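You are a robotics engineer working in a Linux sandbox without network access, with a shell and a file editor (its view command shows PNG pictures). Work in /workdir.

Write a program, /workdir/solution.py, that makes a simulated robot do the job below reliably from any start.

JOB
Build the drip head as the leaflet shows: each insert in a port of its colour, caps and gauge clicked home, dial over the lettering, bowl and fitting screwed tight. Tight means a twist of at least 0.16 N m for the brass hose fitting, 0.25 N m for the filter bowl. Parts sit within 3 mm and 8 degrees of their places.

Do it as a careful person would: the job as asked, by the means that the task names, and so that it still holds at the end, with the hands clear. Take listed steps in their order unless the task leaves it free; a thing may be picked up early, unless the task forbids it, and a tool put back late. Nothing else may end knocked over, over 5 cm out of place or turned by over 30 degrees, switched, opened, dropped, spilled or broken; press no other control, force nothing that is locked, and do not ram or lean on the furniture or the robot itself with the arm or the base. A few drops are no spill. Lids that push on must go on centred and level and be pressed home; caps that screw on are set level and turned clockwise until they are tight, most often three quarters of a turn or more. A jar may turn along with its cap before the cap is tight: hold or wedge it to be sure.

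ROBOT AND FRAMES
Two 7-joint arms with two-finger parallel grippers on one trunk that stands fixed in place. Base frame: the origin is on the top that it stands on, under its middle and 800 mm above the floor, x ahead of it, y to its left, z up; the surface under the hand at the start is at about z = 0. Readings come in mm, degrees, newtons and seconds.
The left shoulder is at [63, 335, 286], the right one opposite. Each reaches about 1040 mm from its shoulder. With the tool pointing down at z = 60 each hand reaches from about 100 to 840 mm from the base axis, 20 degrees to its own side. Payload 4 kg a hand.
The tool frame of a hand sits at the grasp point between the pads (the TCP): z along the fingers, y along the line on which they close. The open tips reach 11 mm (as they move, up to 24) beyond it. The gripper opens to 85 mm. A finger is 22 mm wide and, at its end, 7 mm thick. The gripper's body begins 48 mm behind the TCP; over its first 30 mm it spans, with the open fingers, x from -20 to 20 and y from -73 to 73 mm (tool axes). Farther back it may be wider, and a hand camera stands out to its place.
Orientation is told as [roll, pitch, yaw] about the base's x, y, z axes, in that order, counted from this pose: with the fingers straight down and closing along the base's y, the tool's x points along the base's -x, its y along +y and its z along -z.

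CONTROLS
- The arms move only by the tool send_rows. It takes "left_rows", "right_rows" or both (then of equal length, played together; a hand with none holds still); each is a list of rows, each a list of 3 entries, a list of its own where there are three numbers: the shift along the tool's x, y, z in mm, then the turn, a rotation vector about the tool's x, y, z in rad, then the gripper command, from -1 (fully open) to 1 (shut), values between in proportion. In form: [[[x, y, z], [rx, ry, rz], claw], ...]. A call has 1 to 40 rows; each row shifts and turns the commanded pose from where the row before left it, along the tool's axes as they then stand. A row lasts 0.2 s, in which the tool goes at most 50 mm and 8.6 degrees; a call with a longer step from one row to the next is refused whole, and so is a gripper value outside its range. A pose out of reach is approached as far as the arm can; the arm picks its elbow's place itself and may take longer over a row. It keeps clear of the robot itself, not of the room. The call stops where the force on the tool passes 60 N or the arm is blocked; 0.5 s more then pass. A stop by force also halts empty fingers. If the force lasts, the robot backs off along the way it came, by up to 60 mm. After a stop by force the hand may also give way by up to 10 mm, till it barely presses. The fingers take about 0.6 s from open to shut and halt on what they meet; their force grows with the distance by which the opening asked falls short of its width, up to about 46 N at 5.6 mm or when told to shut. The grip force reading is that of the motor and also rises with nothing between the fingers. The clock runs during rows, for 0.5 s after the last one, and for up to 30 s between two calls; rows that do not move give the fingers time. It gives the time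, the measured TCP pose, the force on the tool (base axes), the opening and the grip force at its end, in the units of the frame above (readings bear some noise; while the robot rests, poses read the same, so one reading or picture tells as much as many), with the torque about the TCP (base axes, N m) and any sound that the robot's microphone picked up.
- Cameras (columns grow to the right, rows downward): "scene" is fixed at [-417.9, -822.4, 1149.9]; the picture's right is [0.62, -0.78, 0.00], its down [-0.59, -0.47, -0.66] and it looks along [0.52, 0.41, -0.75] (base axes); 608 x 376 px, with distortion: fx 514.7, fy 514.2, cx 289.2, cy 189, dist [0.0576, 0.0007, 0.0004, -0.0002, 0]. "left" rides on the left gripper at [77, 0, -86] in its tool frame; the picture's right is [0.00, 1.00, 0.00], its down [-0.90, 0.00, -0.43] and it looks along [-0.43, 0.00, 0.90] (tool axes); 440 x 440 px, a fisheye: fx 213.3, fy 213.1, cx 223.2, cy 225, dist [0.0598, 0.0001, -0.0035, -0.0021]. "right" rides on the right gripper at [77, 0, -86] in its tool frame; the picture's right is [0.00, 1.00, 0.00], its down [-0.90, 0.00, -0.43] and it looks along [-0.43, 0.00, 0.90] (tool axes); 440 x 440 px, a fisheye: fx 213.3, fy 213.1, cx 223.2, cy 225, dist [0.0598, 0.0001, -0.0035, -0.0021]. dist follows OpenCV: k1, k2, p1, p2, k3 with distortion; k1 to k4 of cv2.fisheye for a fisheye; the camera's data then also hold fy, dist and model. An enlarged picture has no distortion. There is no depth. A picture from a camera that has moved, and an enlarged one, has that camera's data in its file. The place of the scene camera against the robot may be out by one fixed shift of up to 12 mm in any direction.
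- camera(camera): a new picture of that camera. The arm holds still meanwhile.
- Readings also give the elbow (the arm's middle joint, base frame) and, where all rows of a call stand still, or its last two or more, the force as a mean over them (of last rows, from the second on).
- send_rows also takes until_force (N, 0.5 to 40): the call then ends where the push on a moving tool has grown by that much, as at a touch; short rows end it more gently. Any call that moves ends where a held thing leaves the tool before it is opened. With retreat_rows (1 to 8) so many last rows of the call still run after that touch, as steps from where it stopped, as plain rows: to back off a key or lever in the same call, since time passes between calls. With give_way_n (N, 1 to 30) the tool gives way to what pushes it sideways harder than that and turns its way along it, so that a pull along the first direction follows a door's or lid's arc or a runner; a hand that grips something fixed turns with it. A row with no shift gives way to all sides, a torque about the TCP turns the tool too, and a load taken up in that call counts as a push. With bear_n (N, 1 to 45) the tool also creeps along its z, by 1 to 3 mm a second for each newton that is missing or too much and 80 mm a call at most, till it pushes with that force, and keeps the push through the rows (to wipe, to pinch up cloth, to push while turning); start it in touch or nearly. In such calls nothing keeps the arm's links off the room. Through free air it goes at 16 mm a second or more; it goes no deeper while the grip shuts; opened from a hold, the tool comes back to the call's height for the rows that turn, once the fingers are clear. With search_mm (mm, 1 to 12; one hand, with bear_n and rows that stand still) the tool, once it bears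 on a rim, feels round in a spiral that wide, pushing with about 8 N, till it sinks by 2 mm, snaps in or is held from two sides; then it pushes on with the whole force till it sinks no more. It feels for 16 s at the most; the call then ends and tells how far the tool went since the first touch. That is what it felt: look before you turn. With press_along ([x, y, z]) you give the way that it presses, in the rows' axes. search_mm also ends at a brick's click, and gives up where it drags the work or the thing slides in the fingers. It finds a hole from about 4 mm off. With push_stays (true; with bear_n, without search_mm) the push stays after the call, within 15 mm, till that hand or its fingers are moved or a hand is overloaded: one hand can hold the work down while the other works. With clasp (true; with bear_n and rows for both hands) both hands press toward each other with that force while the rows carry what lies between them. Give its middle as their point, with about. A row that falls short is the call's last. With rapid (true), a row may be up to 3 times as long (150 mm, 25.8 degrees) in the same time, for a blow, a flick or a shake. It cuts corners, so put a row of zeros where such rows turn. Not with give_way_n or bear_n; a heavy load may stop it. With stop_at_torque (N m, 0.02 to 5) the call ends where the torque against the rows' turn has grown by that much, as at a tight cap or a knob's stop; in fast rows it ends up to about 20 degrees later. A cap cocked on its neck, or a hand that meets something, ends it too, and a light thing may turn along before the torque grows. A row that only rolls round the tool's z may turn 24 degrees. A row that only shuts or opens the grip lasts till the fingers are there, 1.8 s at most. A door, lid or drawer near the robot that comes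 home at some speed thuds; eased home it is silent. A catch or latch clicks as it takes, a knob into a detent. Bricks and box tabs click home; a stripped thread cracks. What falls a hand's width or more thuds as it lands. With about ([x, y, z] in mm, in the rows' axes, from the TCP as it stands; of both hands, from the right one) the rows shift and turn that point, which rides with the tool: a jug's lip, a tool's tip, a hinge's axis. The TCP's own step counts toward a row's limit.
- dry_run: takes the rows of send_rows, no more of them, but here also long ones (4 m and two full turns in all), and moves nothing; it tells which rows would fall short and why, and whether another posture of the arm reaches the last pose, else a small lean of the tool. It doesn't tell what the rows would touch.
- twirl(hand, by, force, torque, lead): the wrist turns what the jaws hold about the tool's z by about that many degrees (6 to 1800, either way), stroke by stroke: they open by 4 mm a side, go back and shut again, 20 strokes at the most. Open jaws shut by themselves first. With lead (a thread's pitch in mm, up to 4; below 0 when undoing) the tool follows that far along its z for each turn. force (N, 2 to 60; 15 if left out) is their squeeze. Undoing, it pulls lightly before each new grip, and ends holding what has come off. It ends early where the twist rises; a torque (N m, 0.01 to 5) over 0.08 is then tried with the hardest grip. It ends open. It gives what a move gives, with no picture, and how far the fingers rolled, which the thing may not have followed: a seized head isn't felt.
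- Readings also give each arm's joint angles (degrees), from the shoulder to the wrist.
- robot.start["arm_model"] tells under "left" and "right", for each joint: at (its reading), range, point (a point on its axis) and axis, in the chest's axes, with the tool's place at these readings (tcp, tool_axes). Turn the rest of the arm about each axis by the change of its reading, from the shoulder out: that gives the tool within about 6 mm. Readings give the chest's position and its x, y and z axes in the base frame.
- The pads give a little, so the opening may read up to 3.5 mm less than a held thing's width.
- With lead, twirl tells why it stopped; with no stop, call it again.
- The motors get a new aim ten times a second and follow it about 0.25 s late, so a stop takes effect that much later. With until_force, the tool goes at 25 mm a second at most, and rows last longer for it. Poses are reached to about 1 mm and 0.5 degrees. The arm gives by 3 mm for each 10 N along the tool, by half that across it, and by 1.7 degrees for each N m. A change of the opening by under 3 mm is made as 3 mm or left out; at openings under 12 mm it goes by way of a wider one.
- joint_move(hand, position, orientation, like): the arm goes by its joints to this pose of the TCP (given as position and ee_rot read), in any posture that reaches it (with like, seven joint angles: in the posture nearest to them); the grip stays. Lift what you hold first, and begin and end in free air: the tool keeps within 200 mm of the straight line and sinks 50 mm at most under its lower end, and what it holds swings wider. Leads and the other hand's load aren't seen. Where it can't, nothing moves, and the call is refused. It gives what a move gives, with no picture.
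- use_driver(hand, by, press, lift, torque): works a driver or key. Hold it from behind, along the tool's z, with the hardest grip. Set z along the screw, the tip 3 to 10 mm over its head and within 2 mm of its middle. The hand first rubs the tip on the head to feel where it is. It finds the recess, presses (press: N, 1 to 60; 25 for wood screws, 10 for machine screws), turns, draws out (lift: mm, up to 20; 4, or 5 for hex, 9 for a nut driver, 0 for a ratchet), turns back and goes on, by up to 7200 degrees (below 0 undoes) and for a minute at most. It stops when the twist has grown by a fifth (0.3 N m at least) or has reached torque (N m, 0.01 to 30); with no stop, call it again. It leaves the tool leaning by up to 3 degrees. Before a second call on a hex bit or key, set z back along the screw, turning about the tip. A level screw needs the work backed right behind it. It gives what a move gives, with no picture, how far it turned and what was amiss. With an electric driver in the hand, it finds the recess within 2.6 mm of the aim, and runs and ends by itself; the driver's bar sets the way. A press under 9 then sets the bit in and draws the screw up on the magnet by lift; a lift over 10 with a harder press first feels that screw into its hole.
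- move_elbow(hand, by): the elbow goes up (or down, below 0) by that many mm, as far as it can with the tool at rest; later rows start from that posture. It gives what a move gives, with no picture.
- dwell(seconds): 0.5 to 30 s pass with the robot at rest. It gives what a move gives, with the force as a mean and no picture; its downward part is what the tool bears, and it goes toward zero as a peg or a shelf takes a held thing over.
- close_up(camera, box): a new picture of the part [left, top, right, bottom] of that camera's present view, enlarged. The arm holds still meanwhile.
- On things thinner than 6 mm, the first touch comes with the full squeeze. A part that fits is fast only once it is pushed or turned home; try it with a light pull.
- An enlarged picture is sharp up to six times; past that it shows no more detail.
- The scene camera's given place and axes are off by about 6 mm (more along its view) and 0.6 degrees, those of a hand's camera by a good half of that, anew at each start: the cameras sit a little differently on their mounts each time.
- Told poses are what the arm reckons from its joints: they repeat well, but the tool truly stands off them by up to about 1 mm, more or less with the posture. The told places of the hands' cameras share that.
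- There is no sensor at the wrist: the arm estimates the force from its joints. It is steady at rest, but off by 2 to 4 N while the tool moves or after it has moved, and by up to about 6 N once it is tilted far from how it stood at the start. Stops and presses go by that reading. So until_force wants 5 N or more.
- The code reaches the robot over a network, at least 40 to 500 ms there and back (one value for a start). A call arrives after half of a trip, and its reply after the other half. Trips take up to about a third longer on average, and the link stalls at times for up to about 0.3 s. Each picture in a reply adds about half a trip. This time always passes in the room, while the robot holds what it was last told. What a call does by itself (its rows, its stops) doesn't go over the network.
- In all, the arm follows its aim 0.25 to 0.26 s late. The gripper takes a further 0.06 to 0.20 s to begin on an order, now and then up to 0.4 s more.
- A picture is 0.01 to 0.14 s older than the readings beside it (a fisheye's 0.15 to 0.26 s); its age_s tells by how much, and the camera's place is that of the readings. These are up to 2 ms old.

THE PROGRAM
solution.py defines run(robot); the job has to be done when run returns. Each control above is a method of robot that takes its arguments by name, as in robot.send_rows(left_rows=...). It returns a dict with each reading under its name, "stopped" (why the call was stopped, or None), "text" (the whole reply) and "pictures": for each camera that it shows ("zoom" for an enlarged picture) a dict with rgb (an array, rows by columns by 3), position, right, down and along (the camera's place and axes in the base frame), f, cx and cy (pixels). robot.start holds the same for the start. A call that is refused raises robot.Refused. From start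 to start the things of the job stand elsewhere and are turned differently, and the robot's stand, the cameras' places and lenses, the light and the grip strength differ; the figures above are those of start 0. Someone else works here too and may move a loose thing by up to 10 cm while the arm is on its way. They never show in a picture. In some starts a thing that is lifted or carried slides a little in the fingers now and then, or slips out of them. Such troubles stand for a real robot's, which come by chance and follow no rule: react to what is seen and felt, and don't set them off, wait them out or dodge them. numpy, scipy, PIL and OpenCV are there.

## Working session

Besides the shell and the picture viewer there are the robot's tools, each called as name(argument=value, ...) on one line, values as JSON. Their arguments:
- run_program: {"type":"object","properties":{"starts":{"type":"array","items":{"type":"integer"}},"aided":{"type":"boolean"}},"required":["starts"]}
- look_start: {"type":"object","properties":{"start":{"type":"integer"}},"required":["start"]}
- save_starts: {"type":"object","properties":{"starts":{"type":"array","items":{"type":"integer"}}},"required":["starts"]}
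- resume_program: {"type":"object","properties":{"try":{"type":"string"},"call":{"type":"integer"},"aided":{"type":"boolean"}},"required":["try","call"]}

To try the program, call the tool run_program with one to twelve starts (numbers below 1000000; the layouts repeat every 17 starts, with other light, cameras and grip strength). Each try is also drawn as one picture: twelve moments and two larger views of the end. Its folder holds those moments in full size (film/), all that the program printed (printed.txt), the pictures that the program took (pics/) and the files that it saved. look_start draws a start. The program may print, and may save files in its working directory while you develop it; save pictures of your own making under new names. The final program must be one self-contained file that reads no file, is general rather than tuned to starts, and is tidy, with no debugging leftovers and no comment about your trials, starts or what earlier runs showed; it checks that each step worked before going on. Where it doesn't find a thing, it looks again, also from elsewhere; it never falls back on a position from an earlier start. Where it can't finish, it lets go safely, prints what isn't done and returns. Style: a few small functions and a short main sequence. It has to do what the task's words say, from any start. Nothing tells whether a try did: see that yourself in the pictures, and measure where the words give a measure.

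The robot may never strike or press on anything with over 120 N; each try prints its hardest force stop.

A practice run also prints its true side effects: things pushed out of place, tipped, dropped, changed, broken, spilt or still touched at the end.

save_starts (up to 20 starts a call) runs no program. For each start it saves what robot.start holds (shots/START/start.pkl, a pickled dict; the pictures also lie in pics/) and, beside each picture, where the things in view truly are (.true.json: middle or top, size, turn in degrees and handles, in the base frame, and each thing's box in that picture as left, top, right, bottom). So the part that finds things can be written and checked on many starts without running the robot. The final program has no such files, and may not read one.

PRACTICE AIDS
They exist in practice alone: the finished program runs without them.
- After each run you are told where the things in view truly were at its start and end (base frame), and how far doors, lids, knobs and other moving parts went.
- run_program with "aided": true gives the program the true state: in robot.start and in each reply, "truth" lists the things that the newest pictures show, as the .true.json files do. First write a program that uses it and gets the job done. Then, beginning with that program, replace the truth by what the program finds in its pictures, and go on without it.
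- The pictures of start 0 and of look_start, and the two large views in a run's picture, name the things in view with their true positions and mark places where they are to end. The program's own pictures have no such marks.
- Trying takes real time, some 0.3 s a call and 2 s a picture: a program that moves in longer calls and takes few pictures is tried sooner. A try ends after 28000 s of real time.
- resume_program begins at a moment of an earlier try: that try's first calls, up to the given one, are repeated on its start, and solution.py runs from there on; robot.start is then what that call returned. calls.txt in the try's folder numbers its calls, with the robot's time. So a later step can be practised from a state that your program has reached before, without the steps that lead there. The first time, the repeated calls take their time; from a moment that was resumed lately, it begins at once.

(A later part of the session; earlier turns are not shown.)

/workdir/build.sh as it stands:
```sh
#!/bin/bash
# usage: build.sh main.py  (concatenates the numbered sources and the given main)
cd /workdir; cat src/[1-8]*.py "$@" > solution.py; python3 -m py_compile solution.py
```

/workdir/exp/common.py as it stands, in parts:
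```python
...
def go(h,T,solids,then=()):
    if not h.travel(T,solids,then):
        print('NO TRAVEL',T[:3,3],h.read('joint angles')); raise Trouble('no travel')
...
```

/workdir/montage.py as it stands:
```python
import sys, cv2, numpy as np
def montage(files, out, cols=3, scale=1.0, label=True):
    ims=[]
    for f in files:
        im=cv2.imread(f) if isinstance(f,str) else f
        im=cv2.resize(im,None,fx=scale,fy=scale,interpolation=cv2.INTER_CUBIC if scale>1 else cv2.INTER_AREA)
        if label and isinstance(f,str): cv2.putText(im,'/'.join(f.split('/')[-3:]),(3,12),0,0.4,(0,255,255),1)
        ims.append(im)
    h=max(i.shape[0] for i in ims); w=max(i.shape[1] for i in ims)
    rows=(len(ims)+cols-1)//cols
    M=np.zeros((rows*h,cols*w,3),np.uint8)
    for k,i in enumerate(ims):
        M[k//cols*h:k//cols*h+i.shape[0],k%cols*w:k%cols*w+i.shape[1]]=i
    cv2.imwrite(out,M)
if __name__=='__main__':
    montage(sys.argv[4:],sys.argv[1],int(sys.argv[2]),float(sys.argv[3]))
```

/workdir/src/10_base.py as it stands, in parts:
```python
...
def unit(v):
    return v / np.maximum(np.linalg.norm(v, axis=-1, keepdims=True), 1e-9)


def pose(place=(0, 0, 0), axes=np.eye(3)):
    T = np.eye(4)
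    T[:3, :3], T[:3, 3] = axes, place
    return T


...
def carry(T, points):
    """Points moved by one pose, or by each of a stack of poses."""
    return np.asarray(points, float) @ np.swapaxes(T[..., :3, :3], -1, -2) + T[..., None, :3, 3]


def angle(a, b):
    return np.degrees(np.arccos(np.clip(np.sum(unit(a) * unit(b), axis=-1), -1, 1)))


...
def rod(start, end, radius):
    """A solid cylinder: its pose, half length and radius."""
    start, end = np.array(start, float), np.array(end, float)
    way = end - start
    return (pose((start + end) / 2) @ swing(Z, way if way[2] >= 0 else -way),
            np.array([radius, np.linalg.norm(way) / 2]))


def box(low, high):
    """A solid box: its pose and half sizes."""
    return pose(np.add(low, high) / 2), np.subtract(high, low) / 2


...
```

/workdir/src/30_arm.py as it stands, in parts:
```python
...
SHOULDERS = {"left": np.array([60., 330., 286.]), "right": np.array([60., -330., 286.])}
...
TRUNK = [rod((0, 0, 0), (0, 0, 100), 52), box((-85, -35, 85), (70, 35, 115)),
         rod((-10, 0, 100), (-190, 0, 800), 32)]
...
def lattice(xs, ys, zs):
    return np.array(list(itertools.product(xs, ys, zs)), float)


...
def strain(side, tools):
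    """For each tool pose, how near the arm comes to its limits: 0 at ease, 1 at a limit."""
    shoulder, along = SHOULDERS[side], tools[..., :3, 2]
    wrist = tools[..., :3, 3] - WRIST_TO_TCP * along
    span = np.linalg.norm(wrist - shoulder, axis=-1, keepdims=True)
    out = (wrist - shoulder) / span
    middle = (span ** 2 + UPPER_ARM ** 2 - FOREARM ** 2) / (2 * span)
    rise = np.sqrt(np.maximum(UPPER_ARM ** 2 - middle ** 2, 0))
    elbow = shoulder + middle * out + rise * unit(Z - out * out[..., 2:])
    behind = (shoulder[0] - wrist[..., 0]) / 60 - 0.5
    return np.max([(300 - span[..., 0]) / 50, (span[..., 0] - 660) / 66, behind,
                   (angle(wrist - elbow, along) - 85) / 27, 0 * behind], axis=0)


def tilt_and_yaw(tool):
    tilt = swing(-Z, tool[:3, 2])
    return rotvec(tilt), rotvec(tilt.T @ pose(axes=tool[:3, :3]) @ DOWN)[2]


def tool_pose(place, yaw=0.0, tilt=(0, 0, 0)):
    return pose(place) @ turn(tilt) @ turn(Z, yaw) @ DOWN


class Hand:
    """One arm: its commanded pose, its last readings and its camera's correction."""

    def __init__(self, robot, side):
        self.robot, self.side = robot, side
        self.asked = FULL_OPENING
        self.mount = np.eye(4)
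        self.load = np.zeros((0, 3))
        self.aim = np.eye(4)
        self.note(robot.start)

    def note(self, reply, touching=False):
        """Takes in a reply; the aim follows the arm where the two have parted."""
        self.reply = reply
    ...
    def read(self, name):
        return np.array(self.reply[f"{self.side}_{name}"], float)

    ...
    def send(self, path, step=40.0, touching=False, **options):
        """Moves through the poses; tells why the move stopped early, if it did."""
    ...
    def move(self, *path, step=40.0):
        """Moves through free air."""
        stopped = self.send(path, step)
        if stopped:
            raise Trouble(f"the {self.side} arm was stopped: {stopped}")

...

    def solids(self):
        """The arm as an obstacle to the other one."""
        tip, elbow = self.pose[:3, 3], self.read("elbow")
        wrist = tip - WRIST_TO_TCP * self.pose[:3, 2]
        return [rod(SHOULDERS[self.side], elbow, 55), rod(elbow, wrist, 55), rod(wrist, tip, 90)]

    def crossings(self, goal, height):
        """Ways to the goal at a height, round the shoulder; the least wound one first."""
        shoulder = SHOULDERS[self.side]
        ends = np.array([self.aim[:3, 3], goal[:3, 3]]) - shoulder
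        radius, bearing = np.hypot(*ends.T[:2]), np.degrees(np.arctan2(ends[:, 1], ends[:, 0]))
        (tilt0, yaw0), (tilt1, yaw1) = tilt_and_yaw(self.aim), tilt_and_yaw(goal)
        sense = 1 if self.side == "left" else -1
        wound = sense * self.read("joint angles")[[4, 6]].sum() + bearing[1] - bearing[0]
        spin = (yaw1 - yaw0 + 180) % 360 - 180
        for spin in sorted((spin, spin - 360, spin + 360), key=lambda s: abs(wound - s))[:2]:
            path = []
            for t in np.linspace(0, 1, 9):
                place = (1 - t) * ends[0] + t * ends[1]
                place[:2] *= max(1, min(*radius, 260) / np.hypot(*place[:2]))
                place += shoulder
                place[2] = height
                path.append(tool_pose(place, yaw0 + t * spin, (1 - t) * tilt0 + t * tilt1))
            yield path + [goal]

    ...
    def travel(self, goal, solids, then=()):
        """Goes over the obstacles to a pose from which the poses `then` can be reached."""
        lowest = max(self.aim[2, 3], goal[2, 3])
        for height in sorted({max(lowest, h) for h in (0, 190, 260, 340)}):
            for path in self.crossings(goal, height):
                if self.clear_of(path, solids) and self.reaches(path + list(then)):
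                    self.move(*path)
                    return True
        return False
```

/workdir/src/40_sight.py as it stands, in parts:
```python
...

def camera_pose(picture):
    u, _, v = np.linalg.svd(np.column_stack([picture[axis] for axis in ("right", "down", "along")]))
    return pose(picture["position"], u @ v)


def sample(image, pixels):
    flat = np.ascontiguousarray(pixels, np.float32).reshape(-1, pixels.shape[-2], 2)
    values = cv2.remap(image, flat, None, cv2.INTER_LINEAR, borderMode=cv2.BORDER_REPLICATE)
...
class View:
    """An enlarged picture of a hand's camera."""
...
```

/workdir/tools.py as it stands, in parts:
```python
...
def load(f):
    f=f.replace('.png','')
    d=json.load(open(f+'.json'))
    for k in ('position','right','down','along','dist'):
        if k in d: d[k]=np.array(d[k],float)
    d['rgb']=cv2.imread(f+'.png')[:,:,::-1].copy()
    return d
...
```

```bash
cd /workdir && ls runs runs/006_start0 runs/006_start0/pics shots/0 shots/0/pics start0/pics; cat runs/006_start0/calls.txt | head -40; ls v | tail -60
```

```text
runs:
002_start7
003_start7
004_start7
005_start7
006_start0
006_start1
006_start2
006_start3
006_start4
006_start5
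006_start6
006_start7
006_start8
007_start7
008_start9
009_start3
010_start3
011_start2
012_start6
013_start6
014_start0
015_start0
016_start0
017_start0
018_start0
019_start0
020_start0
021_start0

runs/006_start0:
calls.txt
film
film.png
pics
printed.txt
solution.py

runs/006_start0/pics:
000_left.json
000_left.png
000_right.json
000_right.png
000_scene.json
000_scene.png
006_right.json
006_right.png
007_zoom.json
007_zoom.png
009_right.json
009_right.png
010_zoom.json
010_zoom.png
013_right.json
013_right.png
014_zoom.json
014_zoom.png
018_left.json
018_left.png
019_zoom.json
019_zoom.png
021_left.json
021_left.png
022_zoom.json
022_zoom.png

shots/0:
pics
start.pkl

shots/0/pics:
000_left.json
000_left.png
000_left.true.json
000_right.json
000_right.png
000_right.true.json
000_scene.json
000_scene.png
000_scene.true.json

start0/pics:
000_left.json
000_left.png
000_right.json
000_right.png
000_scene.json
000_scene.png
1 1.0 s send_rows
2 2.9 s send_rows
3 7.5 s send_rows
4 8.6 s send_rows
5 8.7 s camera
6 8.9 s close_up
7 10.7 s send_rows
8 10.9 s camera
9 11.1 s close_up
10 14.8 s send_rows
11 14.9 s camera
12 15.2 s close_up
13 18.8 s send_rows
14 23.0 s send_rows
15 23.1 s camera
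16 23.4 s close_up
17 25.9 s send_rows
18 26.0 s camera
19 26.3 s close_up
a.png
b.png
```

View /workdir/start0/pics/000_scene.png

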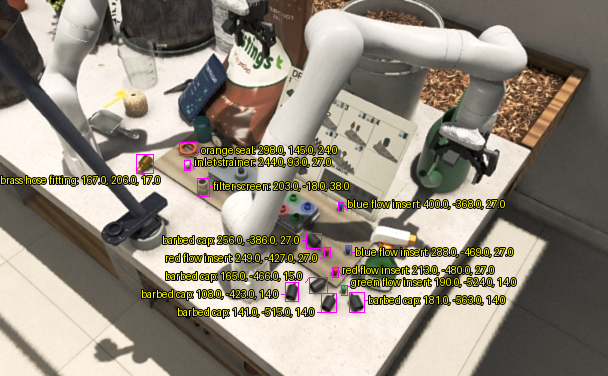

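```bash
cd /workdir && python3 montage.py v/a.png 3 1 runs/006_start0/pics/*zoom.png && cat runs/006_start0/pics/007_zoom.json && cat shots/0/pics/000_scene.true.json | head -c 1500; ls runs/007_start7/pics | head -80; ls pics
```

```text
{"position": [269.8, -554.7, 405.8], "right": [0.0015, 1.0, 0.0008], "down": [0.9029, -0.0017, 0.4299], "along": [0.4299, 0.0001, -0.9029], "f": 289.8, "cx": 227.5, "cy": 370.8, "age_s": 0.199}{"time_s": 0.0, "things": [{"name": "red flow insert", "centre": [249.0, -427.0, 27.0], "size": [14.0, 14.0, 28.0], "yaw": -33.0, "tilt": 0, "foot_top_z": [13.0, 41.0], "box": [324, 247, 330, 257]}, {"name": "green flow insert", "centre": [190.0, -524.0, 14.0], "size": [14.0, 14.0, 28.0], "yaw": -43.0, "tilt": 0, "foot_top_z": [0.0, 28.0], "box": [341, 285, 347, 295]}, {"name": "blue flow insert", "centre": [400.0, -368.0, 27.0], "size": [14.0, 14.0, 28.0], "yaw": 155.0, "tilt": 0, "foot_top_z": [13.0, 41.0], "box": [338, 202, 343, 211]}, {"name": "blue flow insert", "centre": [288.0, -469.0, 27.0], "size": [14.0, 14.0, 28.0], "yaw": -151.0, "tilt": 0, "foot_top_z": [13.0, 41.0], "box": [345, 245, 351, 255]}, {"name": "red flow insert", "centre": [213.0, -480.0, 27.0], "size": [14.0, 14.0, 28.0], "yaw": 80.0, "tilt": 0, "foot_top_z": [13.0, 41.0], "box": [332, 267, 338, 277]}, {"name": "green flow insert", "centre": [379.0, -540.0, 7.0], "size": [14.0, 14.0, 28.0], "yaw": -179.0, "tilt": 90, "foot_top_z": [-3.0, 17.0]}, {"name": "inlet strainer", "centre": [244.0, 93.0, 27.0], "size": [16.0, 16.0, 28.0], "yaw": -161.0, "tilt": 0, "foot_top_z": [13.0, 41.0], "box": [184, 160, 190, 170]}, {"name": "orange seal", "centre": [298.0, 145.0, 24.0], "size": [54.0, 54.0, 6.0], "yaw": -90.0, "tilt": 0, "foot_top_z": [21.0, 27.0], "box": [179, 142, 197, 155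]}, {"name": "filter screen", "centre": [203.0, -18.0, 38.0], "size": [27.0, 27.0, 50.0], "yaw": -13.0, "tilt": 0, "foot_top_z": [13000_left.json
000_left.png
000_right.json
000_right.png
000_scene.json
000_scene.png
008_left.json
008_left.png
009_zoom.json
009_zoom.png
010_zoom.json
010_zoom.png
011_zoom.json
011_zoom.png
012_zoom.json
012_zoom.png
013_zoom.json
013_zoom.png
017_left.json
017_left.png
018_zoom.json
018_zoom.png
019_zoom.json
019_zoom.png
021_zoom.json
021_zoom.png
022_zoom.json
022_zoom.png
026_left.json
026_left.png
027_zoom.json
027_zoom.png
028_zoom.json
028_zoom.png
029_zoom.json
029_zoom.png
030_zoom.json
030_zoom.png
031_zoom.json
031_zoom.png
035_left.json
035_left.png
036_zoom.json
036_zoom.png
037_zoom.json
037_zoom.png
038_zoom.json
038_zoom.png
039_zoom.json
039_zoom.png
040_zoom.json
040_zoom.png
044_left.json
044_left.png
045_zoom.json
045_zoom.png
046_zoom.json
046_zoom.png
047_zoom.json
047_zoom.png
048_zoom.json
048_zoom.png
052_left.json
052_left.png
053_zoom.json
053_zoom.png
054_zoom.json
054_zoom.png
055_zoom.json
055_zoom.png
056_zoom.json
056_zoom.png
057_zoom.json
057_zoom.png
061_left.json
061_left.png
062_zoom.json
062_zoom.png
063_zoom.json
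063_zoom.png
```

View /workdir/v/a.png

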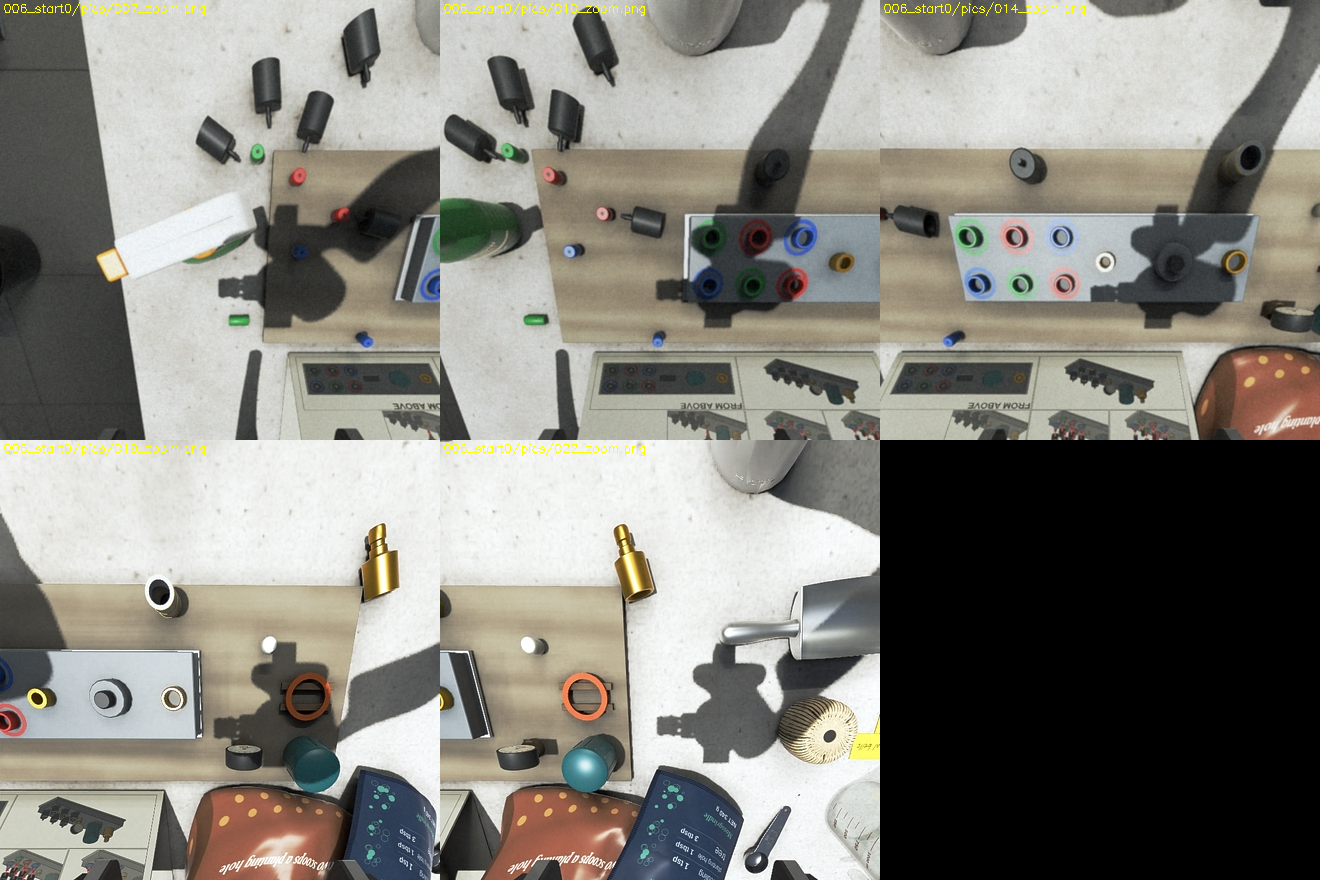

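```bash
cd /workdir && cat > lay.py <<'E'
import json,glob
for s in range(17):
    T={}
    for f in glob.glob(f'shots/{s}/pics/*.true.json'):
        for t in json.load(open(f))['things']:
            T[(t['name'],tuple(t['centre']))]=t
    sy=[t['centre'][1] for t in T.values() if 'seal' in t['name']]
    short={'red flow insert':'R','green flow insert':'G','blue flow insert':'B','inlet strainer':'str','orange seal':'seal','filter screen':'scr','barbed cap':'cap','brass hose fitting':'fit'}
    print(s,'sy',sy, ' '.join(f"{short.get(t['name'],t['name'])}{'_' if t['tilt']>45 else ''}({t['centre'][0]:.0f},{t['centre'][1]:.0f})" for t in T.values() if (t['tilt']>45 or t['name'] not in ('red flow insert','green flow insert','blue flow insert','orange seal'))))
E
python3 lay.py; cat exp/m4.py; cat lib0.py | head -60
```

```text
0 sy [145.0] G_(379,-540) str(244,93) scr(203,-18) cap_(108,-423) cap(205,-243) cap_(256,-386) cap_(181,-563) cap_(165,-466) cap_(141,-515) fit_(167,206)
1 sy [245.0] str(194,198) scr(240,193) cap_(241,264) cap_(129,146) cap_(150,-414) cap_(210,-360) cap_(286,-323) cap_(341,-339) fit_(214,332)
2 sy [-55.0] str(257,43) scr(217,-237) cap_(278,-634) cap_(152,-708) cap_(234,-576) cap_(115,-660) cap_(223,-331) cap_(188,-755) fit_(205,-20)
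3 sy [145.0] str(125,24) scr(205,94) cap_(229,-372) cap(205,-243) cap_(283,-417) cap_(178,-564) cap_(128,-457) cap_(261,-483) fit_(246,232)
4 sy [145.0] str(137,24) scr(211,56) cap_(138,83) cap_(388,-323) cap_(144,-552) cap_(312,-453) cap_(367,-535) cap_(114,-400) fit_(192,292)
5 sy [45.0] str(245,-53) scr(172,-16) cap_(216,-556) cap(205,-343) cap_(108,-558) cap_(366,-539) cap_(164,-568) cap_(344,-622) fit_(121,64)
6 sy [-55.0] str_(101,-75) scr(236,48) cap(205,-385) cap_(353,-724) cap_(339,-637) cap_(269,-693) cap_(368,-759) cap_(179,-753) fit_(152,11)
7 sy [345.0] str(256,259) scr(151,259) cap(205,15) cap_(207,151) cap_(308,-217) cap_(248,-261) cap_(130,-254) cap_(387,-251) fit_(147,430)
8 sy [45.0] str(119,21) scr(120,-22) cap_(213,-113) cap_(127,-573) cap_(295,-519) cap_(133,-635) cap_(153,-519) cap_(370,-602) fit_(207,78)
9 sy [345.0] R_(259,-327) str(240,383) scr(280,283) cap_(288,-169) cap_(203,128) cap_(106,215) cap_(148,-289) cap_(476,-364) cap_(173,-236) fit_(238,443)
10 sy [-55.0] B_(153,-665) str(209,-96) scr(314,-138) cap_(218,-326) cap(205,-443) cap_(137,-619) cap_(103,-669) cap_(268,-700) cap_(329,-584) fit_(135,-13)
11 sy [295.0] str(249,282) scr(145,185) cap(205,-35) cap_(217,172) cap_(263,-227) cap_(194,-409) cap_(254,-274) cap_(155,-330) fit_(220,326)
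12 sy [45.0] str(210,-163) scr(160,-31) cap_(153,-608) cap(205,-343) cap_(198,-530) cap_(343,-563) cap_(444,-666) cap_(296,-640) fit_(132,78)
13 sy [145.0] str(176,36) scr(300,52) cap_(205,-412) cap_(111,-465) cap_(390,-332) cap_(267,-469) cap_(248,-375) cap_(377,-546) fit_(128,259)
14 sy [195.0] str(297,140) scr(163,116) cap_(191,163) cap_(252,-410) cap(384,-485) cap_(315,-331) cap_(105,-419) cap_(135,-540) fit_(136,270)
15 sy [45.0] str(291,141) scr(220,-193) cap_(115,7) cap_(360,-545) cap_(241,-521) cap_(354,-630) cap_(307,-532) cap_(132,-643) fit_(149,94)
16 sy [-55.0] str(246,27) scr(201,-208) cap_(296,-149) cap(205,-443) cap_(268,-691) cap_(156,-641) cap_(390,-562) fit_(82,-14) filter bowl(373,-50)
def run(robot):
    H=setup(robot); L,R=H['left'],H['right']
    T={t['name']:t['centre'] for t in robot.start['truth']}
    sy=T['orange seal'][1]; S=scenery(sy)
    park(R,S)
    L.move(tool_pose([380,L.aim[1,3],340]))
    c=np.array([298,sy,24.]); boss=np.array([298.3,sy-228,0]); sock=np.array([298.3,sy-304.5,0])
    L.grip(64)
    G=tool_pose([c[0],c[1],21+tip_reach(46)],0)
    go(L,raised(G,70),S); snap(L,c); L.move(G,step=15); L.grip(20); show(L,'seal')
    L.move(raised(G,85),step=15); print(tr(L,'seal'),L.pose[:3,3])
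    P=tool_pose(boss+(68.5+23.5)*Z)
    L.move(raised(P,30),step=25); show(L,'over'); snap(L,boss+80*Z,names=['seal'])
    L.send([P],step=5,until_force=6); show(L,'seat'); snap(L,boss+70*Z,names=['seal'])
    L.grip(60); show(L,'open'); print(tr(L,'seal')); L.move(raised(P,60)); snap(L,boss+55*Z,names=['seal'])
    # screen
    p=np.array(T['filter screen'],float)
    G=tool_pose([p[0],p[1],p[2]+25+tip_reach(27)-25],0)
    L.grip(45); go(L,raised(G,90),S,[G]); L.move(G,step=15); L.grip(23)
    L.move(raised(G,90),step=15)
    P=pose(boss+(84.4+25)*Z-p)@G
    go(L,raised(P,6),S,[P])
    L.send([raised(P,-20)],step=3,until_force=6); show(L,'seat'); L.grip(45); L.move(raised(P,70))
    # bowl
    p=np.array([373,sy+5,13.])
    G=tool_pose(p+(76-35+tip_reach(52))*Z,0)
    L.grip(70); go(L,raised(G,80),S,[G]); snap(L,p+50*Z,60,['bowl']); L.send([G],step=8,until_force=8); show(L,'bowl down'); L.grip(46); show(L,'bowl'); snap(L,p+50*Z,60,['bowl'])
    L.move(raised(G,120),step=15)
    P=pose(boss+67.6*Z-p)@G
    go(L,raised(P,62),S,[P]); snap(L,boss+120*Z,60,['bowl','screen'])
    L.move(raised(P,6),step=10); snap(L,boss+70*Z,50,['bowl'])
    L.send([raised(P,-20)],step=3,until_force=8); show(L,'bowl seat'); snap(L,boss+70*Z,50,['bowl'])
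    for k in range(3):
        r=L.note(robot.twirl(hand='left',by=720,force=30,torque=0.4,lead=3)); show(L,'twirl'); print(tr(L,'bowl'),tr(L,'seal'))
        L.asked=min(85.,float(L.read('opening')))
        snap(L,boss+70*Z,50)
        if 'twist' in r['text'] or 'torque' in r['text']: break
    L.grip(70); L.move(raised(L.aim,90)); snap(L,boss+70*Z,80,['bowl','manif','head'])
    print([t['name'] for t in L.reply['truth']])
import numpy as np, cv2, pickle
from scipy.spatial.transform import Rotation as Rot
R0=np.diag([-1.,1,-1])
def rot_of(rpy): return Rot.from_euler('xyz',rpy,degrees=True).as_matrix()@R0
def rpy_of(R): return Rot.from_matrix(R@R0).as_euler('xyz',degrees=True)
class Arm:
    def __init__(s,robot,side):
        s.robot=robot; s.side=side; s.claw=-1; s.take(robot.start)
    def take(s,r):
        s.r=r; s.p=np.array(r[s.side+'_position'],float); s.R=rot_of(r[s.side+'_ee_rot']); return r
    def rows(s,p,R,step=45,turn=8):
        dp=p-s.p; rv=Rot.from_matrix(s.R.T@R).as_rotvec()
        n=int(max(1,np.ceil(np.linalg.norm(dp)/step),np.ceil(np.degrees(np.linalg.norm(rv))/turn)))
        rows=[];Rc=s.R
        for i in range(n):
            rows.append([list(map(float,Rc.T@dp/n)),list(map(float,rv/n)),float(s.claw)])
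            Rc=Rc@Rot.from_rotvec(rv/n).as_matrix()
        return rows
    def go(s,p,R=None,step=45,**k):
        R=s.R if R is None else R
        rows=s.rows(np.array(p,float),R,step)
        for i in range(0,len(rows),40):
            s.take(s.robot.send_rows(**{s.side+'_rows':rows[i:i+40]},**k))
        return s.r
def project(pic,P):
    d=np.asarray(P,float)-pic['position']
    x,y,z=d@pic['right'],d@pic['down'],d@pic['along']
    if pic.get('model')=='fisheye':
        r=np.hypot(x,y); th=np.arctan2(r,z); k=pic['dist']
        td=th*(1+k[0]*th**2+k[1]*th**4+k[2]*th**6+k[3]*th**8)
        s=td/np.maximum(r,1e-9)
        return np.stack([pic['cx']+pic['f']*x*s,pic['cy']+pic['fy']*y*s],-1)
    return np.stack([pic['cx']+pic['f']*x/z,pic['cy']+pic.get('fy',pic['f'])*y/z],-1)
```

```bash
cd /workdir && ls runs/007_start7/pics/*zoom.png | wc -l && python3 montage.py v/a.png 6 0.55 $(ls runs/007_start7/pics/*zoom.png | head -30) && echo ok; cat runs/007_start7/pics/008_left.json
```

```text
80
ok
{"position": [228.6, 203.7, 260.3], "right": [-0.0009, 1.0, -0.001], "down": [0.9031, 0.0013, 0.4296], "along": [0.4296, -0.0005, -0.9031], "f": 213.3, "cx": 223.2, "cy": 225.0, "fy": 213.1, "dist": [0.0598, 0.0001, -0.0035, -0.0021], "model": "fisheye", "age_s": 0.249}
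```

View /workdir/v/a.png

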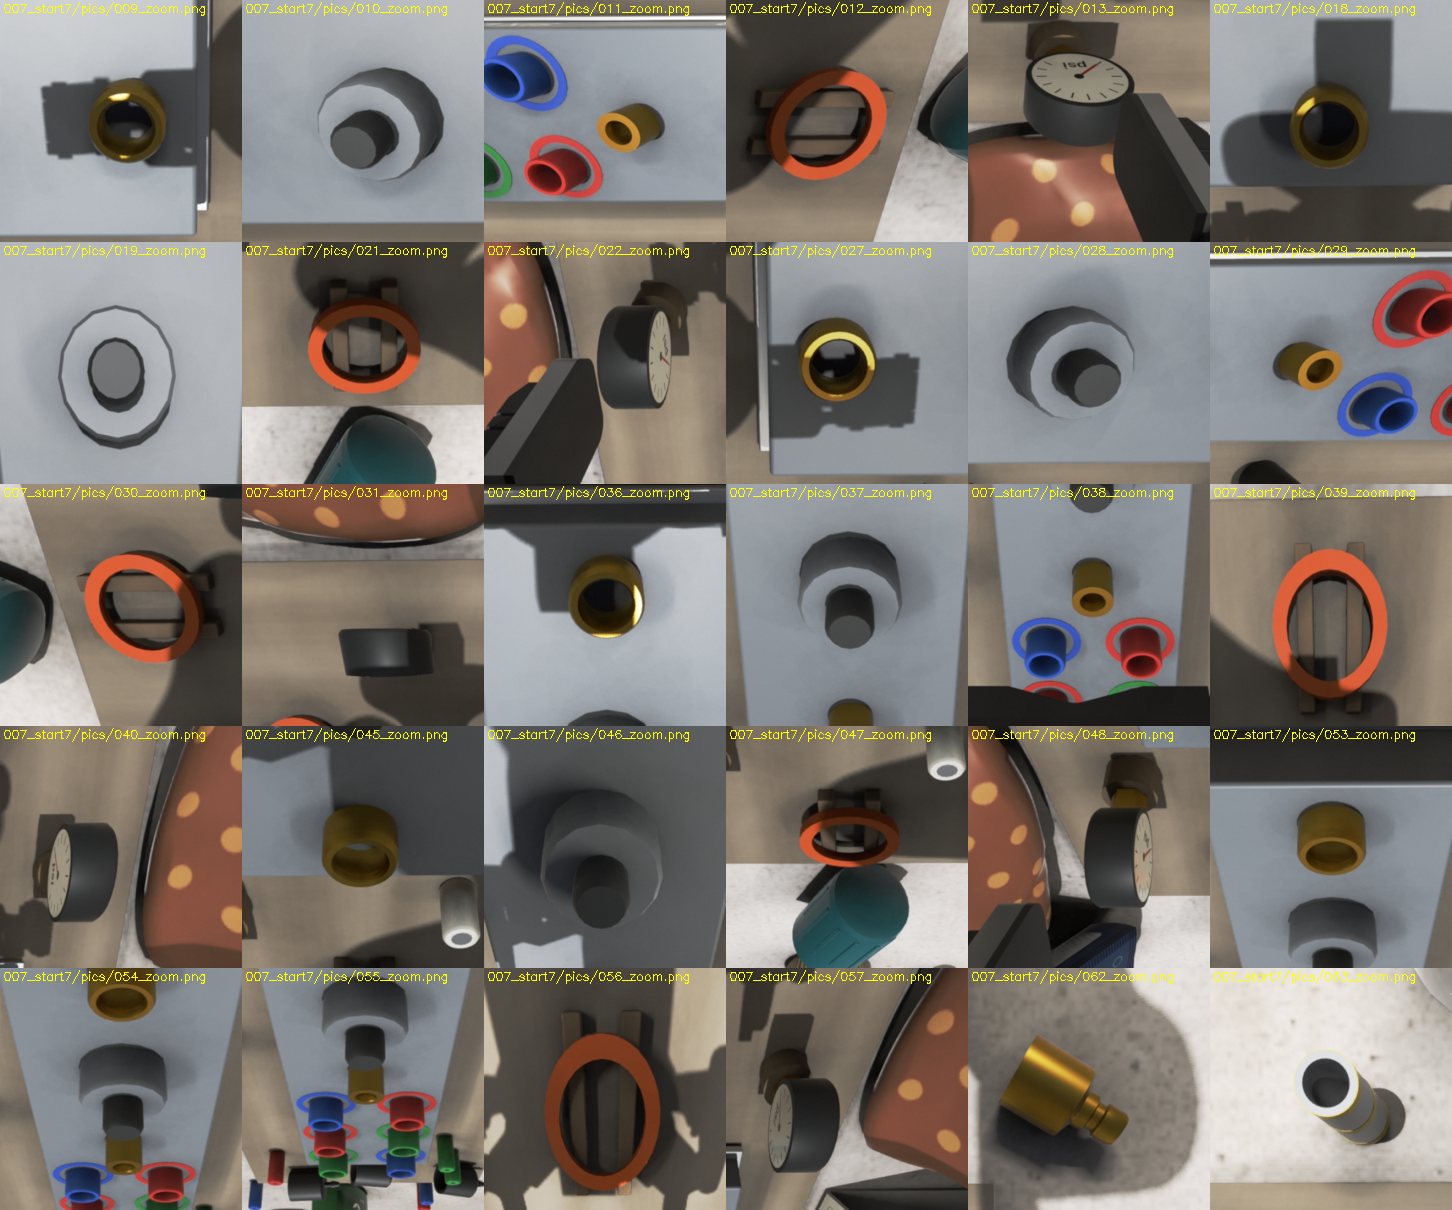

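```bash
cd /workdir && python3 - <<'E'
import re
s=open('src/30_arm.py').read()
s=s.replace('''        self.aim = np.eye(4)
        self.note(robot.start)
''','''        self.aim = np.eye(4)
        self.note(robot.start)
        self.lens = robot.start["pictures"][side]
        self.eye = np.linalg.inv(self.pose) @ camera_pose(self.lens)
''')
s=s.replace('''        stopped = self.send(path, step)
''','''        stopped = self.send(path + path[-1:], step)
''')
s=s.replace('''class Hand:
''','''def camera_pose(picture):
    u, _, v = np.linalg.svd(np.column_stack([picture[axis] for axis in ("right", "down", "along")]))
    return pose(picture["position"], u @ v)


class Hand:
''')
s=s.replace('''    def solids(self):
''','''    def look(self, points):
        """An enlarged picture that takes in the points."""
        local = carry(np.linalg.inv(self.pose @ self.eye @ self.mount), points)
        bent = np.radians(angle(local, Z))[:, None]
        bent *= 1 + self.lens["dist"][0] * bent ** 2
        pixels = self.lens["f"] * bent * unit(local[:, :2]) + (self.lens["cx"], self.lens["cy"])
        size = len(self.lens["rgb"])
        half = np.clip(np.ptp(pixels, axis=0).max() / 2, size / 12, size / 3)
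        middle = np.clip((pixels.min(0) + pixels.max(0)) / 2, half, size - half)
        corners = np.concatenate([middle - half, middle + half]).round().astype(int)
        reply = self.robot.close_up(camera=self.side, box=corners.tolist())
        return View(self.note(reply, touching=True)["pictures"]["zoom"], self)

    def solids(self):
''')
open('src/30_arm.py','w').write(s)
s=open('src/40_sight.py').read()
s=s.replace('''def camera_pose(picture):
    u, _, v = np.linalg.svd(np.column_stack([picture[axis] for axis in ("right", "down", "along")]))
    return pose(picture["position"], u @ v)


''','')
open('src/40_sight.py','w').write(s)
E
cat > exp/gather.py <<'E'
import pickle
def run(robot):
    H={s:Hand(robot,s) for s in ('left','right')}; L,R=H['left'],H['right']
    out=[]; truth={}
    def rec(h,pts,tag):
        v=h.look(np.array(pts,float))
        pic=dict(h.reply['pictures']['zoom']); 
        out.append(dict(tag=tag,side=h.side,pose=h.pose.copy(),opening=float(h.read('opening')),pic=pic,joints=h.read('joint angles'),truth=h.reply['truth']))
        for t in h.reply['truth']: truth[(t['name'],tuple(t['centre']))]=t
    sy=[t['centre'][1] for t in robot.start['truth'] if 'seal' in t['name']][0]
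    S=TRUNK+[box((430,-2000,0),(900,2000,300)),box((0,-2000,-100),(900,2000,0)),rod((265,sy-725,0),(265,sy-725,220),40)]
    def park(h): go(h,tool_pose([220,620 if h.side=='left' else -620,340]),S)
    for h in (L,R): h.move(tool_pose([*h.aim[:2,3],360],tilt_and_yaw(h.aim)[1]))
    park(L)
    try:
        for h,ys in ((R,range(-50,-801,-150)),(L,range(100,551,150))):
            for y in ys:
                go(h,tool_pose([350,y,330]),S)
                for xs in ((60,290),(250,500)): rec(h,lattice(xs,(y-100,y+100),[20]),'survey')
            park(h)
        my=sy-304.3
        for h,dy in ((L,60),(R,-50)):
            c=np.array([298.5,my+dy,55])
            for yaw in (-90,0,90,180):
                go(h,tool_pose([c[0],c[1],175],yaw),S)
                rec(h,c+lattice((-45,45),(-100,100),[0]),'calib')
            park(h)
        for t in list(truth.values()):
            if (t['tilt']>45 and ('insert' in t['name'] or 'strainer' in t['name'])) or (t['tilt']>45 and ('gauge' in t['name'] or 'bowl' in t['name'])):
                c=np.array(t['centre']); 
                best=None
                for h in (L,R):
                    for yaw in (-90,0,90,180):
                        if 'gauge' in t['name'] and yaw!=0: continue
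                        T=tool_pose([max(c[0],150),c[1],130],yaw)
                        if (h.side=='left')==(c[1]>-100) and h.travel(T,S):
                            rec(h,c+lattice(*[(-1,1)]*3)*max(t['size'])*0.6,'near '+t['name'])
                    if abs(h.aim[1,3])<600 or h.aim[2,3]<300: park(h)
    finally:
        pickle.dump(dict(views=out,truth=list(truth.values()),sy=sy,start={k:v for k,v in robot.start.items() if k!='truth'}),open('data.pkl','wb'))
E
./build.sh exp/common.py exp/gather.py && echo built
```

```text
built
```

run_program(starts=[6], aided=true)

```text
start 6: the program crashed; ended at 25 s after 9 calls; force stops 0; side effects: none; picture: runs/022_start6/film.png
truly, at the start (base frame, mm): red flow insert middle [113.0, -687.0, 14.0], turned -126.0 degrees; green flow insert middle [292.0, -631.0, 27.0], turned 41.0 degrees; blue flow insert middle [312.0, -559.0, 27.0], turned -171.0 degrees; blue flow insert middle [220.0, -700.0, 27.0], turned -48.0 degrees; red flow insert middle [192.0, -634.0, 27.0], turned 110.0 degrees; green flow insert middle [261.0, -579.0, 27.0], turned 130.0 degrees; inlet strainer middle [101.0, -75.0, 8.0], turned 68.0 degrees; orange seal middle [298.0, -55.0, 24.0], turned -90.0 degrees; filter screen middle [236.0, 48.0, 25.0], turned -160.0 degrees; barbed cap middle [205.0, -385.0, 37.0], turned -90.0 degrees; barbed cap middle [353.0, -724.0, 14.0], turned -75.0 degrees; barbed cap middle [339.0, -637.0, 27.0], turned -2.0 degrees; barbed cap middle [269.0, -693.0, 27.0], turned 28.0 degrees; barbed cap middle [368.0, -759.0, 14.0], turned -164.0 degrees; barbed cap middle [179.0, -753.0, 14.0], turned -148.0 degrees; brass hose fitting middle [152.0, 11.0, 17.0], turned 130.0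 degrees
truly, at the end (base frame, mm): red flow insert middle [113.0, -687.0, 14.0], turned -126.0 degrees; green flow insert middle [292.0, -631.0, 27.0], turned 41.0 degrees; blue flow insert middle [312.0, -559.0, 27.0], turned -171.0 degrees; blue flow insert middle [220.0, -700.0, 27.0], turned -48.0 degrees; red flow insert middle [192.0, -634.0, 27.0], turned 110.0 degrees; green flow insert middle [261.0, -579.0, 27.0], turned 130.0 degrees; inlet strainer middle [101.0, -75.0, 8.0], turned 68.0 degrees; orange seal middle [298.0, -55.0, 24.0], turned -90.0 degrees; filter screen middle [236.0, 48.0, 25.0], turned -160.0 degrees; barbed cap middle [205.0, -385.0, 37.0], turned -90.0 degrees; barbed cap middle [353.0, -724.0, 14.0], turned -75.0 degrees; barbed cap middle [339.0, -637.0, 27.0], turned -2.0 degrees; barbed cap middle [269.0, -693.0, 27.0], turned 28.0 degrees; barbed cap middle [368.0, -759.0, 14.0], turned -164.0 degrees; barbed cap middle [179.0, -753.0, 14.0], turned -148.0 degrees; brass hose fitting middle [152.0, 11.0, 17.0], turned 130.0 degrees
Traceback (most recent call last):
  File "solution.py", line 534, in run
    for xs in ((60,290),(250,500)): rec(h,lattice(xs,(y-100,y+100),[20]),'survey')
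                                    ~~~^^^^^^^^^^^^^^^^^^^^^^^^^^^^^^^^^^^^^^^^^^^
  File "solution.py", line 521, in rec
    v=h.look(np.array(pts,float))
  File "solution.py", line 297, in look
    return View(self.note(reply, touching=True)["pictures"]["zoom"], self)
                ~~~~~~~~~^^^^^^^^^^^^^^^^^^^^^^
  File "solution.py", line 238, in note
    angles = Rotation.from_euler("xyz", self.read("ee_rot"), degrees=True)
                                        ~~~~~~~~~^^^^^^^^^^
  File "solution.py", line 247, in read
    return np.array(self.reply[f"{self.side}_{name}"], float)
                    ~~~~~~~~~~^^^^^^^^^^^^^^^^^^^^^^^
KeyError: 'right_ee_rot'
```

```bash
cd /workdir && python3 - <<'E'
s=open('src/30_arm.py').read()
s=s.replace('''        reply = self.robot.close_up(camera=self.side, box=corners.tolist())
        return View(self.note(reply, touching=True)["pictures"]["zoom"], self)
''','''        reply = self.robot.close_up(camera=self.side, box=corners.tolist())
        return View(reply["pictures"]["zoom"], self)
''')
open('src/30_arm.py','w').write(s)
s=open('exp/gather.py').read()
s=s.replace("        v=h.look(np.array(pts,float))\n        pic=dict(h.reply['pictures']['zoom']); \n","        v=h.look(np.array(pts,float)); r=last[0]\n        pic=dict(r['pictures']['zoom']); \n")
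s=s.replace("truth=h.reply['truth']))","truth=r['truth']))").replace("for t in h.reply['truth']: truth","for t in r['truth']: truth")
s=s.replace("    out=[]; truth={}\n","""    out=[]; truth={}; last=[None]; cu=robot.close_up
    def close_up(**k):
        last[0]=cu(**k); return last[0]
    robot.close_up=close_up
""")
open('exp/gather.py','w').write(s)
E
./build.sh exp/common.py exp/gather.py && echo built
```

```text
built
```

run_program(starts=[6], aided=true)

```text
start 6: the program crashed; ended at 84 s after 55 calls; force stops 0; side effects: none; picture: runs/023_start6/film.png
truly, at the start (base frame, mm): red flow insert middle [113.0, -687.0, 14.0], turned -126.0 degrees; green flow insert middle [292.0, -631.0, 27.0], turned 41.0 degrees; blue flow insert middle [312.0, -559.0, 27.0], turned -171.0 degrees; blue flow insert middle [220.0, -700.0, 27.0], turned -48.0 degrees; red flow insert middle [192.0, -634.0, 27.0], turned 110.0 degrees; green flow insert middle [261.0, -579.0, 27.0], turned 130.0 degrees; inlet strainer middle [101.0, -75.0, 8.0], turned 68.0 degrees; orange seal middle [298.0, -55.0, 24.0], turned -90.0 degrees; filter screen middle [236.0, 48.0, 25.0], turned -160.0 degrees; barbed cap middle [205.0, -385.0, 37.0], turned -90.0 degrees; barbed cap middle [353.0, -724.0, 14.0], turned -75.0 degrees; barbed cap middle [339.0, -637.0, 27.0], turned -2.0 degrees; barbed cap middle [269.0, -693.0, 27.0], turned 28.0 degrees; barbed cap middle [368.0, -759.0, 14.0], turned -164.0 degrees; barbed cap middle [179.0, -753.0, 14.0], turned -148.0 degrees; brass hose fitting middle [152.0, 11.0, 17.0], turned 130.0 degrees
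truly, at the end (base frame, mm): red flow insert middle [113.0, -687.0, 14.0], turned -126.0 degrees; green flow insert middle [292.0, -631.0, 27.0], turned 41.0 degrees; blue flow insert middle [312.0, -559.0, 27.0], turned -171.0 degrees; blue flow insert middle [220.0, -700.0, 27.0], turned -48.0 degrees; red flow insert middle [192.0, -634.0, 27.0], turned 110.0 degrees; green flow insert middle [261.0, -579.0, 27.0], turned 130.0 degrees; inlet strainer middle [101.0, -75.0, 8.0], turned 68.0 degrees; orange seal middle [298.0, -55.0, 24.0], turned -90.0 degrees; filter screen middle [236.0, 48.0, 25.0], turned -160.0 degrees; barbed cap middle [205.0, -385.0, 37.0], turned -90.0 degrees; barbed cap middle [353.0, -724.0, 14.0], turned -75.0 degrees; barbed cap middle [339.0, -637.0, 27.0], turned -2.0 degrees; barbed cap middle [269.0, -693.0, 27.0], turned 28.0 degrees; barbed cap middle [368.0, -759.0, 14.0], turned -164.0 degrees; barbed cap middle [179.0, -753.0, 14.0], turned -148.0 degrees; brass hose fitting middle [152.0, 11.0, 17.0], turned 130.0 degrees
NO TRAVEL [ 298.5 -299.3  175. ] [ -20.4    2.5   43.5   98.4   -1.9   79.6 -115.9]
Traceback (most recent call last):
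  File "solution.py", line 543, in run
    go(h,tool_pose([c[0],c[1],175],yaw),S)
    ~~^^^^^^^^^^^^^^^^^^^^^^^^^^^^^^^^^^^^
  File "solution.py", line 511, in go
    print('NO TRAVEL',T[:3,3],h.read('joint angles')); raise Trouble('no travel')
                                                       ^^^^^^^^^^^^^^^^^^^^^^^^^^
<run_path>.Trouble: no travel
```

```bash
cd /workdir; tail -14 runs/023_start6/calls.txt; ls runs/023_start6; python3 - <<'E'
import pickle,glob
d=pickle.load(open(glob.glob('runs/023_start6/**/data.pkl',recursive=True)[0],'rb'))
for v in d['views'][::2]: print(v['tag'],v['side'],v['pose'][:3,3],v['joints'],v['pic']['f'])
print(d['views'][-1]['joints'],d['views'][1]['pic']['f'])
E
```

```text
42 66.0 s close_up
43 66.2 s dry_run
44 74.7 s send_rows
45 77.5 s send_rows
46 77.5 s close_up
47 77.7 s close_up
48 77.8 s dry_run
49 80.5 s send_rows
50 80.6 s close_up
51 80.7 s close_up
52 80.8 s dry_run
53 83.5 s send_rows
54 83.6 s dry_run
55 83.7 s dry_run
calls.txt
data.pkl
film
film.png
pics
printed.txt
solution.py
survey right [350.2 -49.1 330.5] [  3.3  22.2 -59.1  85.8  19.   82.9 117.1] 450.3
survey right [ 349.8 -200.4  330.3] [-32.9   5.7 -61.5  99.4   5.2  78.  150.4] 456.2
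survey right [ 350.2 -350.5  329.8] [ -39.4   -1.8  -33.6  103.8   -0.9   77.5 -174. ] 447.9
survey right [ 349.8 -500.5  330. ] [ -49.3    4.6  -20.2   97.8    1.6   77.7 -151.2] 453.5
survey right [ 349.5 -650.7  330. ] [ -59.7   17.7  -16.2   81.8    4.9   81.  -136.6] 451.1
survey right [ 349.8 -801.3  330. ] [ -64.5   35.3  -12.9   53.8    7.4   91.5 -126. ] 451.1
survey left [350.3 100.  329.7] [ 53.6   8.4  18.   93.4  -2.5  78.7 144.9] 452.7
survey left [349.9 250.3 330.1] [ 41.   -1.7  25.1 103.8   0.9  77.7 164. ] 450.3
survey left [350.  400.1 329.5] [   8.4   -1.9   21.6  104.2    0.8   77.5 -167.1] 453.5
survey left [350.2 550.9 329.1] [  -7.9    8.    34.7   94.9   -4.6   78.4 -136.9] 453.5
[  -7.9    8.    34.7   94.9   -4.6   78.4 -136.9] 692.0
```

```bash
cd /workdir && python3 - <<'E'
s=open('src/30_arm.py').read()
s=s.replace('''                place[2] = height
''','''                place[2] = max(place[2], height)
''')
s=s.replace('''        lowest = max(self.aim[2, 3], goal[2, 3])
        for height in sorted({max(lowest, h) for h in (0, 190, 260, 340)}):
''','''        lowest = min(self.aim[2, 3], goal[2, 3])
        for height in sorted({max(lowest, h) for h in (0, 150, 200, 260, 340)}):
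''')
s=s.replace('''    return np.max([(300 - span[..., 0]) / 50, (span[..., 0] - 660) / 66, behind,
                   (angle(wrist - elbow, along) - 85) / 27, 0 * behind], axis=0)
''','''    roll = angle(tools[..., :3, 1], np.cross(out, Z))
    return np.max([(300 - span[..., 0]) / 50, (span[..., 0] - 660) / 66, behind, (roll - 145) / 30,
                   (angle(wrist - elbow, along) - 85) / 27, 0 * behind], axis=0)
''')
open('src/30_arm.py','w').write(s)
s=open('exp/gather.py').read()
s=s.replace("""                go(h,tool_pose([350,y,330]),S)
                for xs in ((60,290),(250,500)): rec(h,lattice(xs,(y-100,y+100),[20]),'survey')""","""                sg=1 if h is R else -1
                go(h,tool_pose([280,y+77*sg,330],90*sg),S)
                for xs in ((60,300),(260,500)): rec(h,lattice(xs,(y-120,y+120),[20]),'survey')""")
s=s.replace("tool_pose([220,620 if h.side=='left' else -620,340]),S)","tool_pose([220,620 if h.side=='left' else -620,340],-90 if h is L else 90),S)")
s=s.replace("""            for yaw in (-90,0,90,180):
                go(h""","""            b=c-SHOULDERS[h.side]; b=np.degrees(np.arctan2(b[1],b[0]))
            for yaw in b+180+np.array([135,45,-45,-135])*(1 if h is L else -1):
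                go(h""")
open('exp/gather.py','w').write(s)
E
./build.sh exp/common.py exp/gather.py && echo built
```

```text
built
```

run_program(starts=[6], aided=true)

```text
start 6: the program ran to its end; ended at 142 s after 93 calls; force stops 0; side effects: none; picture: runs/024_start6/film.png
truly, at the start (base frame, mm): red flow insert middle [113.0, -687.0, 14.0], turned -126.0 degrees; green flow insert middle [292.0, -631.0, 27.0], turned 41.0 degrees; blue flow insert middle [312.0, -559.0, 27.0], turned -171.0 degrees; blue flow insert middle [220.0, -700.0, 27.0], turned -48.0 degrees; red flow insert middle [192.0, -634.0, 27.0], turned 110.0 degrees; green flow insert middle [261.0, -579.0, 27.0], turned 130.0 degrees; inlet strainer middle [101.0, -75.0, 8.0], turned 68.0 degrees; orange seal middle [298.0, -55.0, 24.0], turned -90.0 degrees; filter screen middle [236.0, 48.0, 25.0], turned -160.0 degrees; barbed cap middle [205.0, -385.0, 37.0], turned -90.0 degrees; barbed cap middle [353.0, -724.0, 14.0], turned -75.0 degrees; barbed cap middle [339.0, -637.0, 27.0], turned -2.0 degrees; barbed cap middle [269.0, -693.0, 27.0], turned 28.0 degrees; barbed cap middle [368.0, -759.0, 14.0], turned -164.0 degrees; barbed cap middle [179.0, -753.0, 14.0], turned -148.0 degrees; brass hose fitting middle [152.0, 11.0, 17.0], turned 130.0 degrees
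truly, at the end (base frame, mm): red flow insert middle [113.0, -687.0, 14.0], turned -126.0 degrees; green flow insert middle [292.0, -631.0, 27.0], turned 41.0 degrees; blue flow insert middle [312.0, -559.0, 27.0], turned -171.0 degrees; blue flow insert middle [220.0, -700.0, 27.0], turned -48.0 degrees; red flow insert middle [192.0, -634.0, 27.0], turned 110.0 degrees; green flow insert middle [261.0, -579.0, 27.0], turned 130.0 degrees; inlet strainer middle [101.0, -75.0, 8.0], turned 68.0 degrees; orange seal middle [298.0, -55.0, 24.0], turned -90.0 degrees; filter screen middle [236.0, 48.0, 25.0], turned -160.0 degrees; barbed cap middle [205.0, -385.0, 37.0], turned -90.0 degrees; barbed cap middle [353.0, -724.0, 14.0], turned -75.0 degrees; barbed cap middle [339.0, -637.0, 27.0], turned -2.0 degrees; barbed cap middle [269.0, -693.0, 27.0], turned 28.0 degrees; barbed cap middle [368.0, -759.0, 14.0], turned -164.0 degrees; barbed cap middle [179.0, -753.0, 14.0], turned -148.0 degrees; brass hose fitting middle [152.0, 11.0, 17.0], turned 130.0 degrees
```

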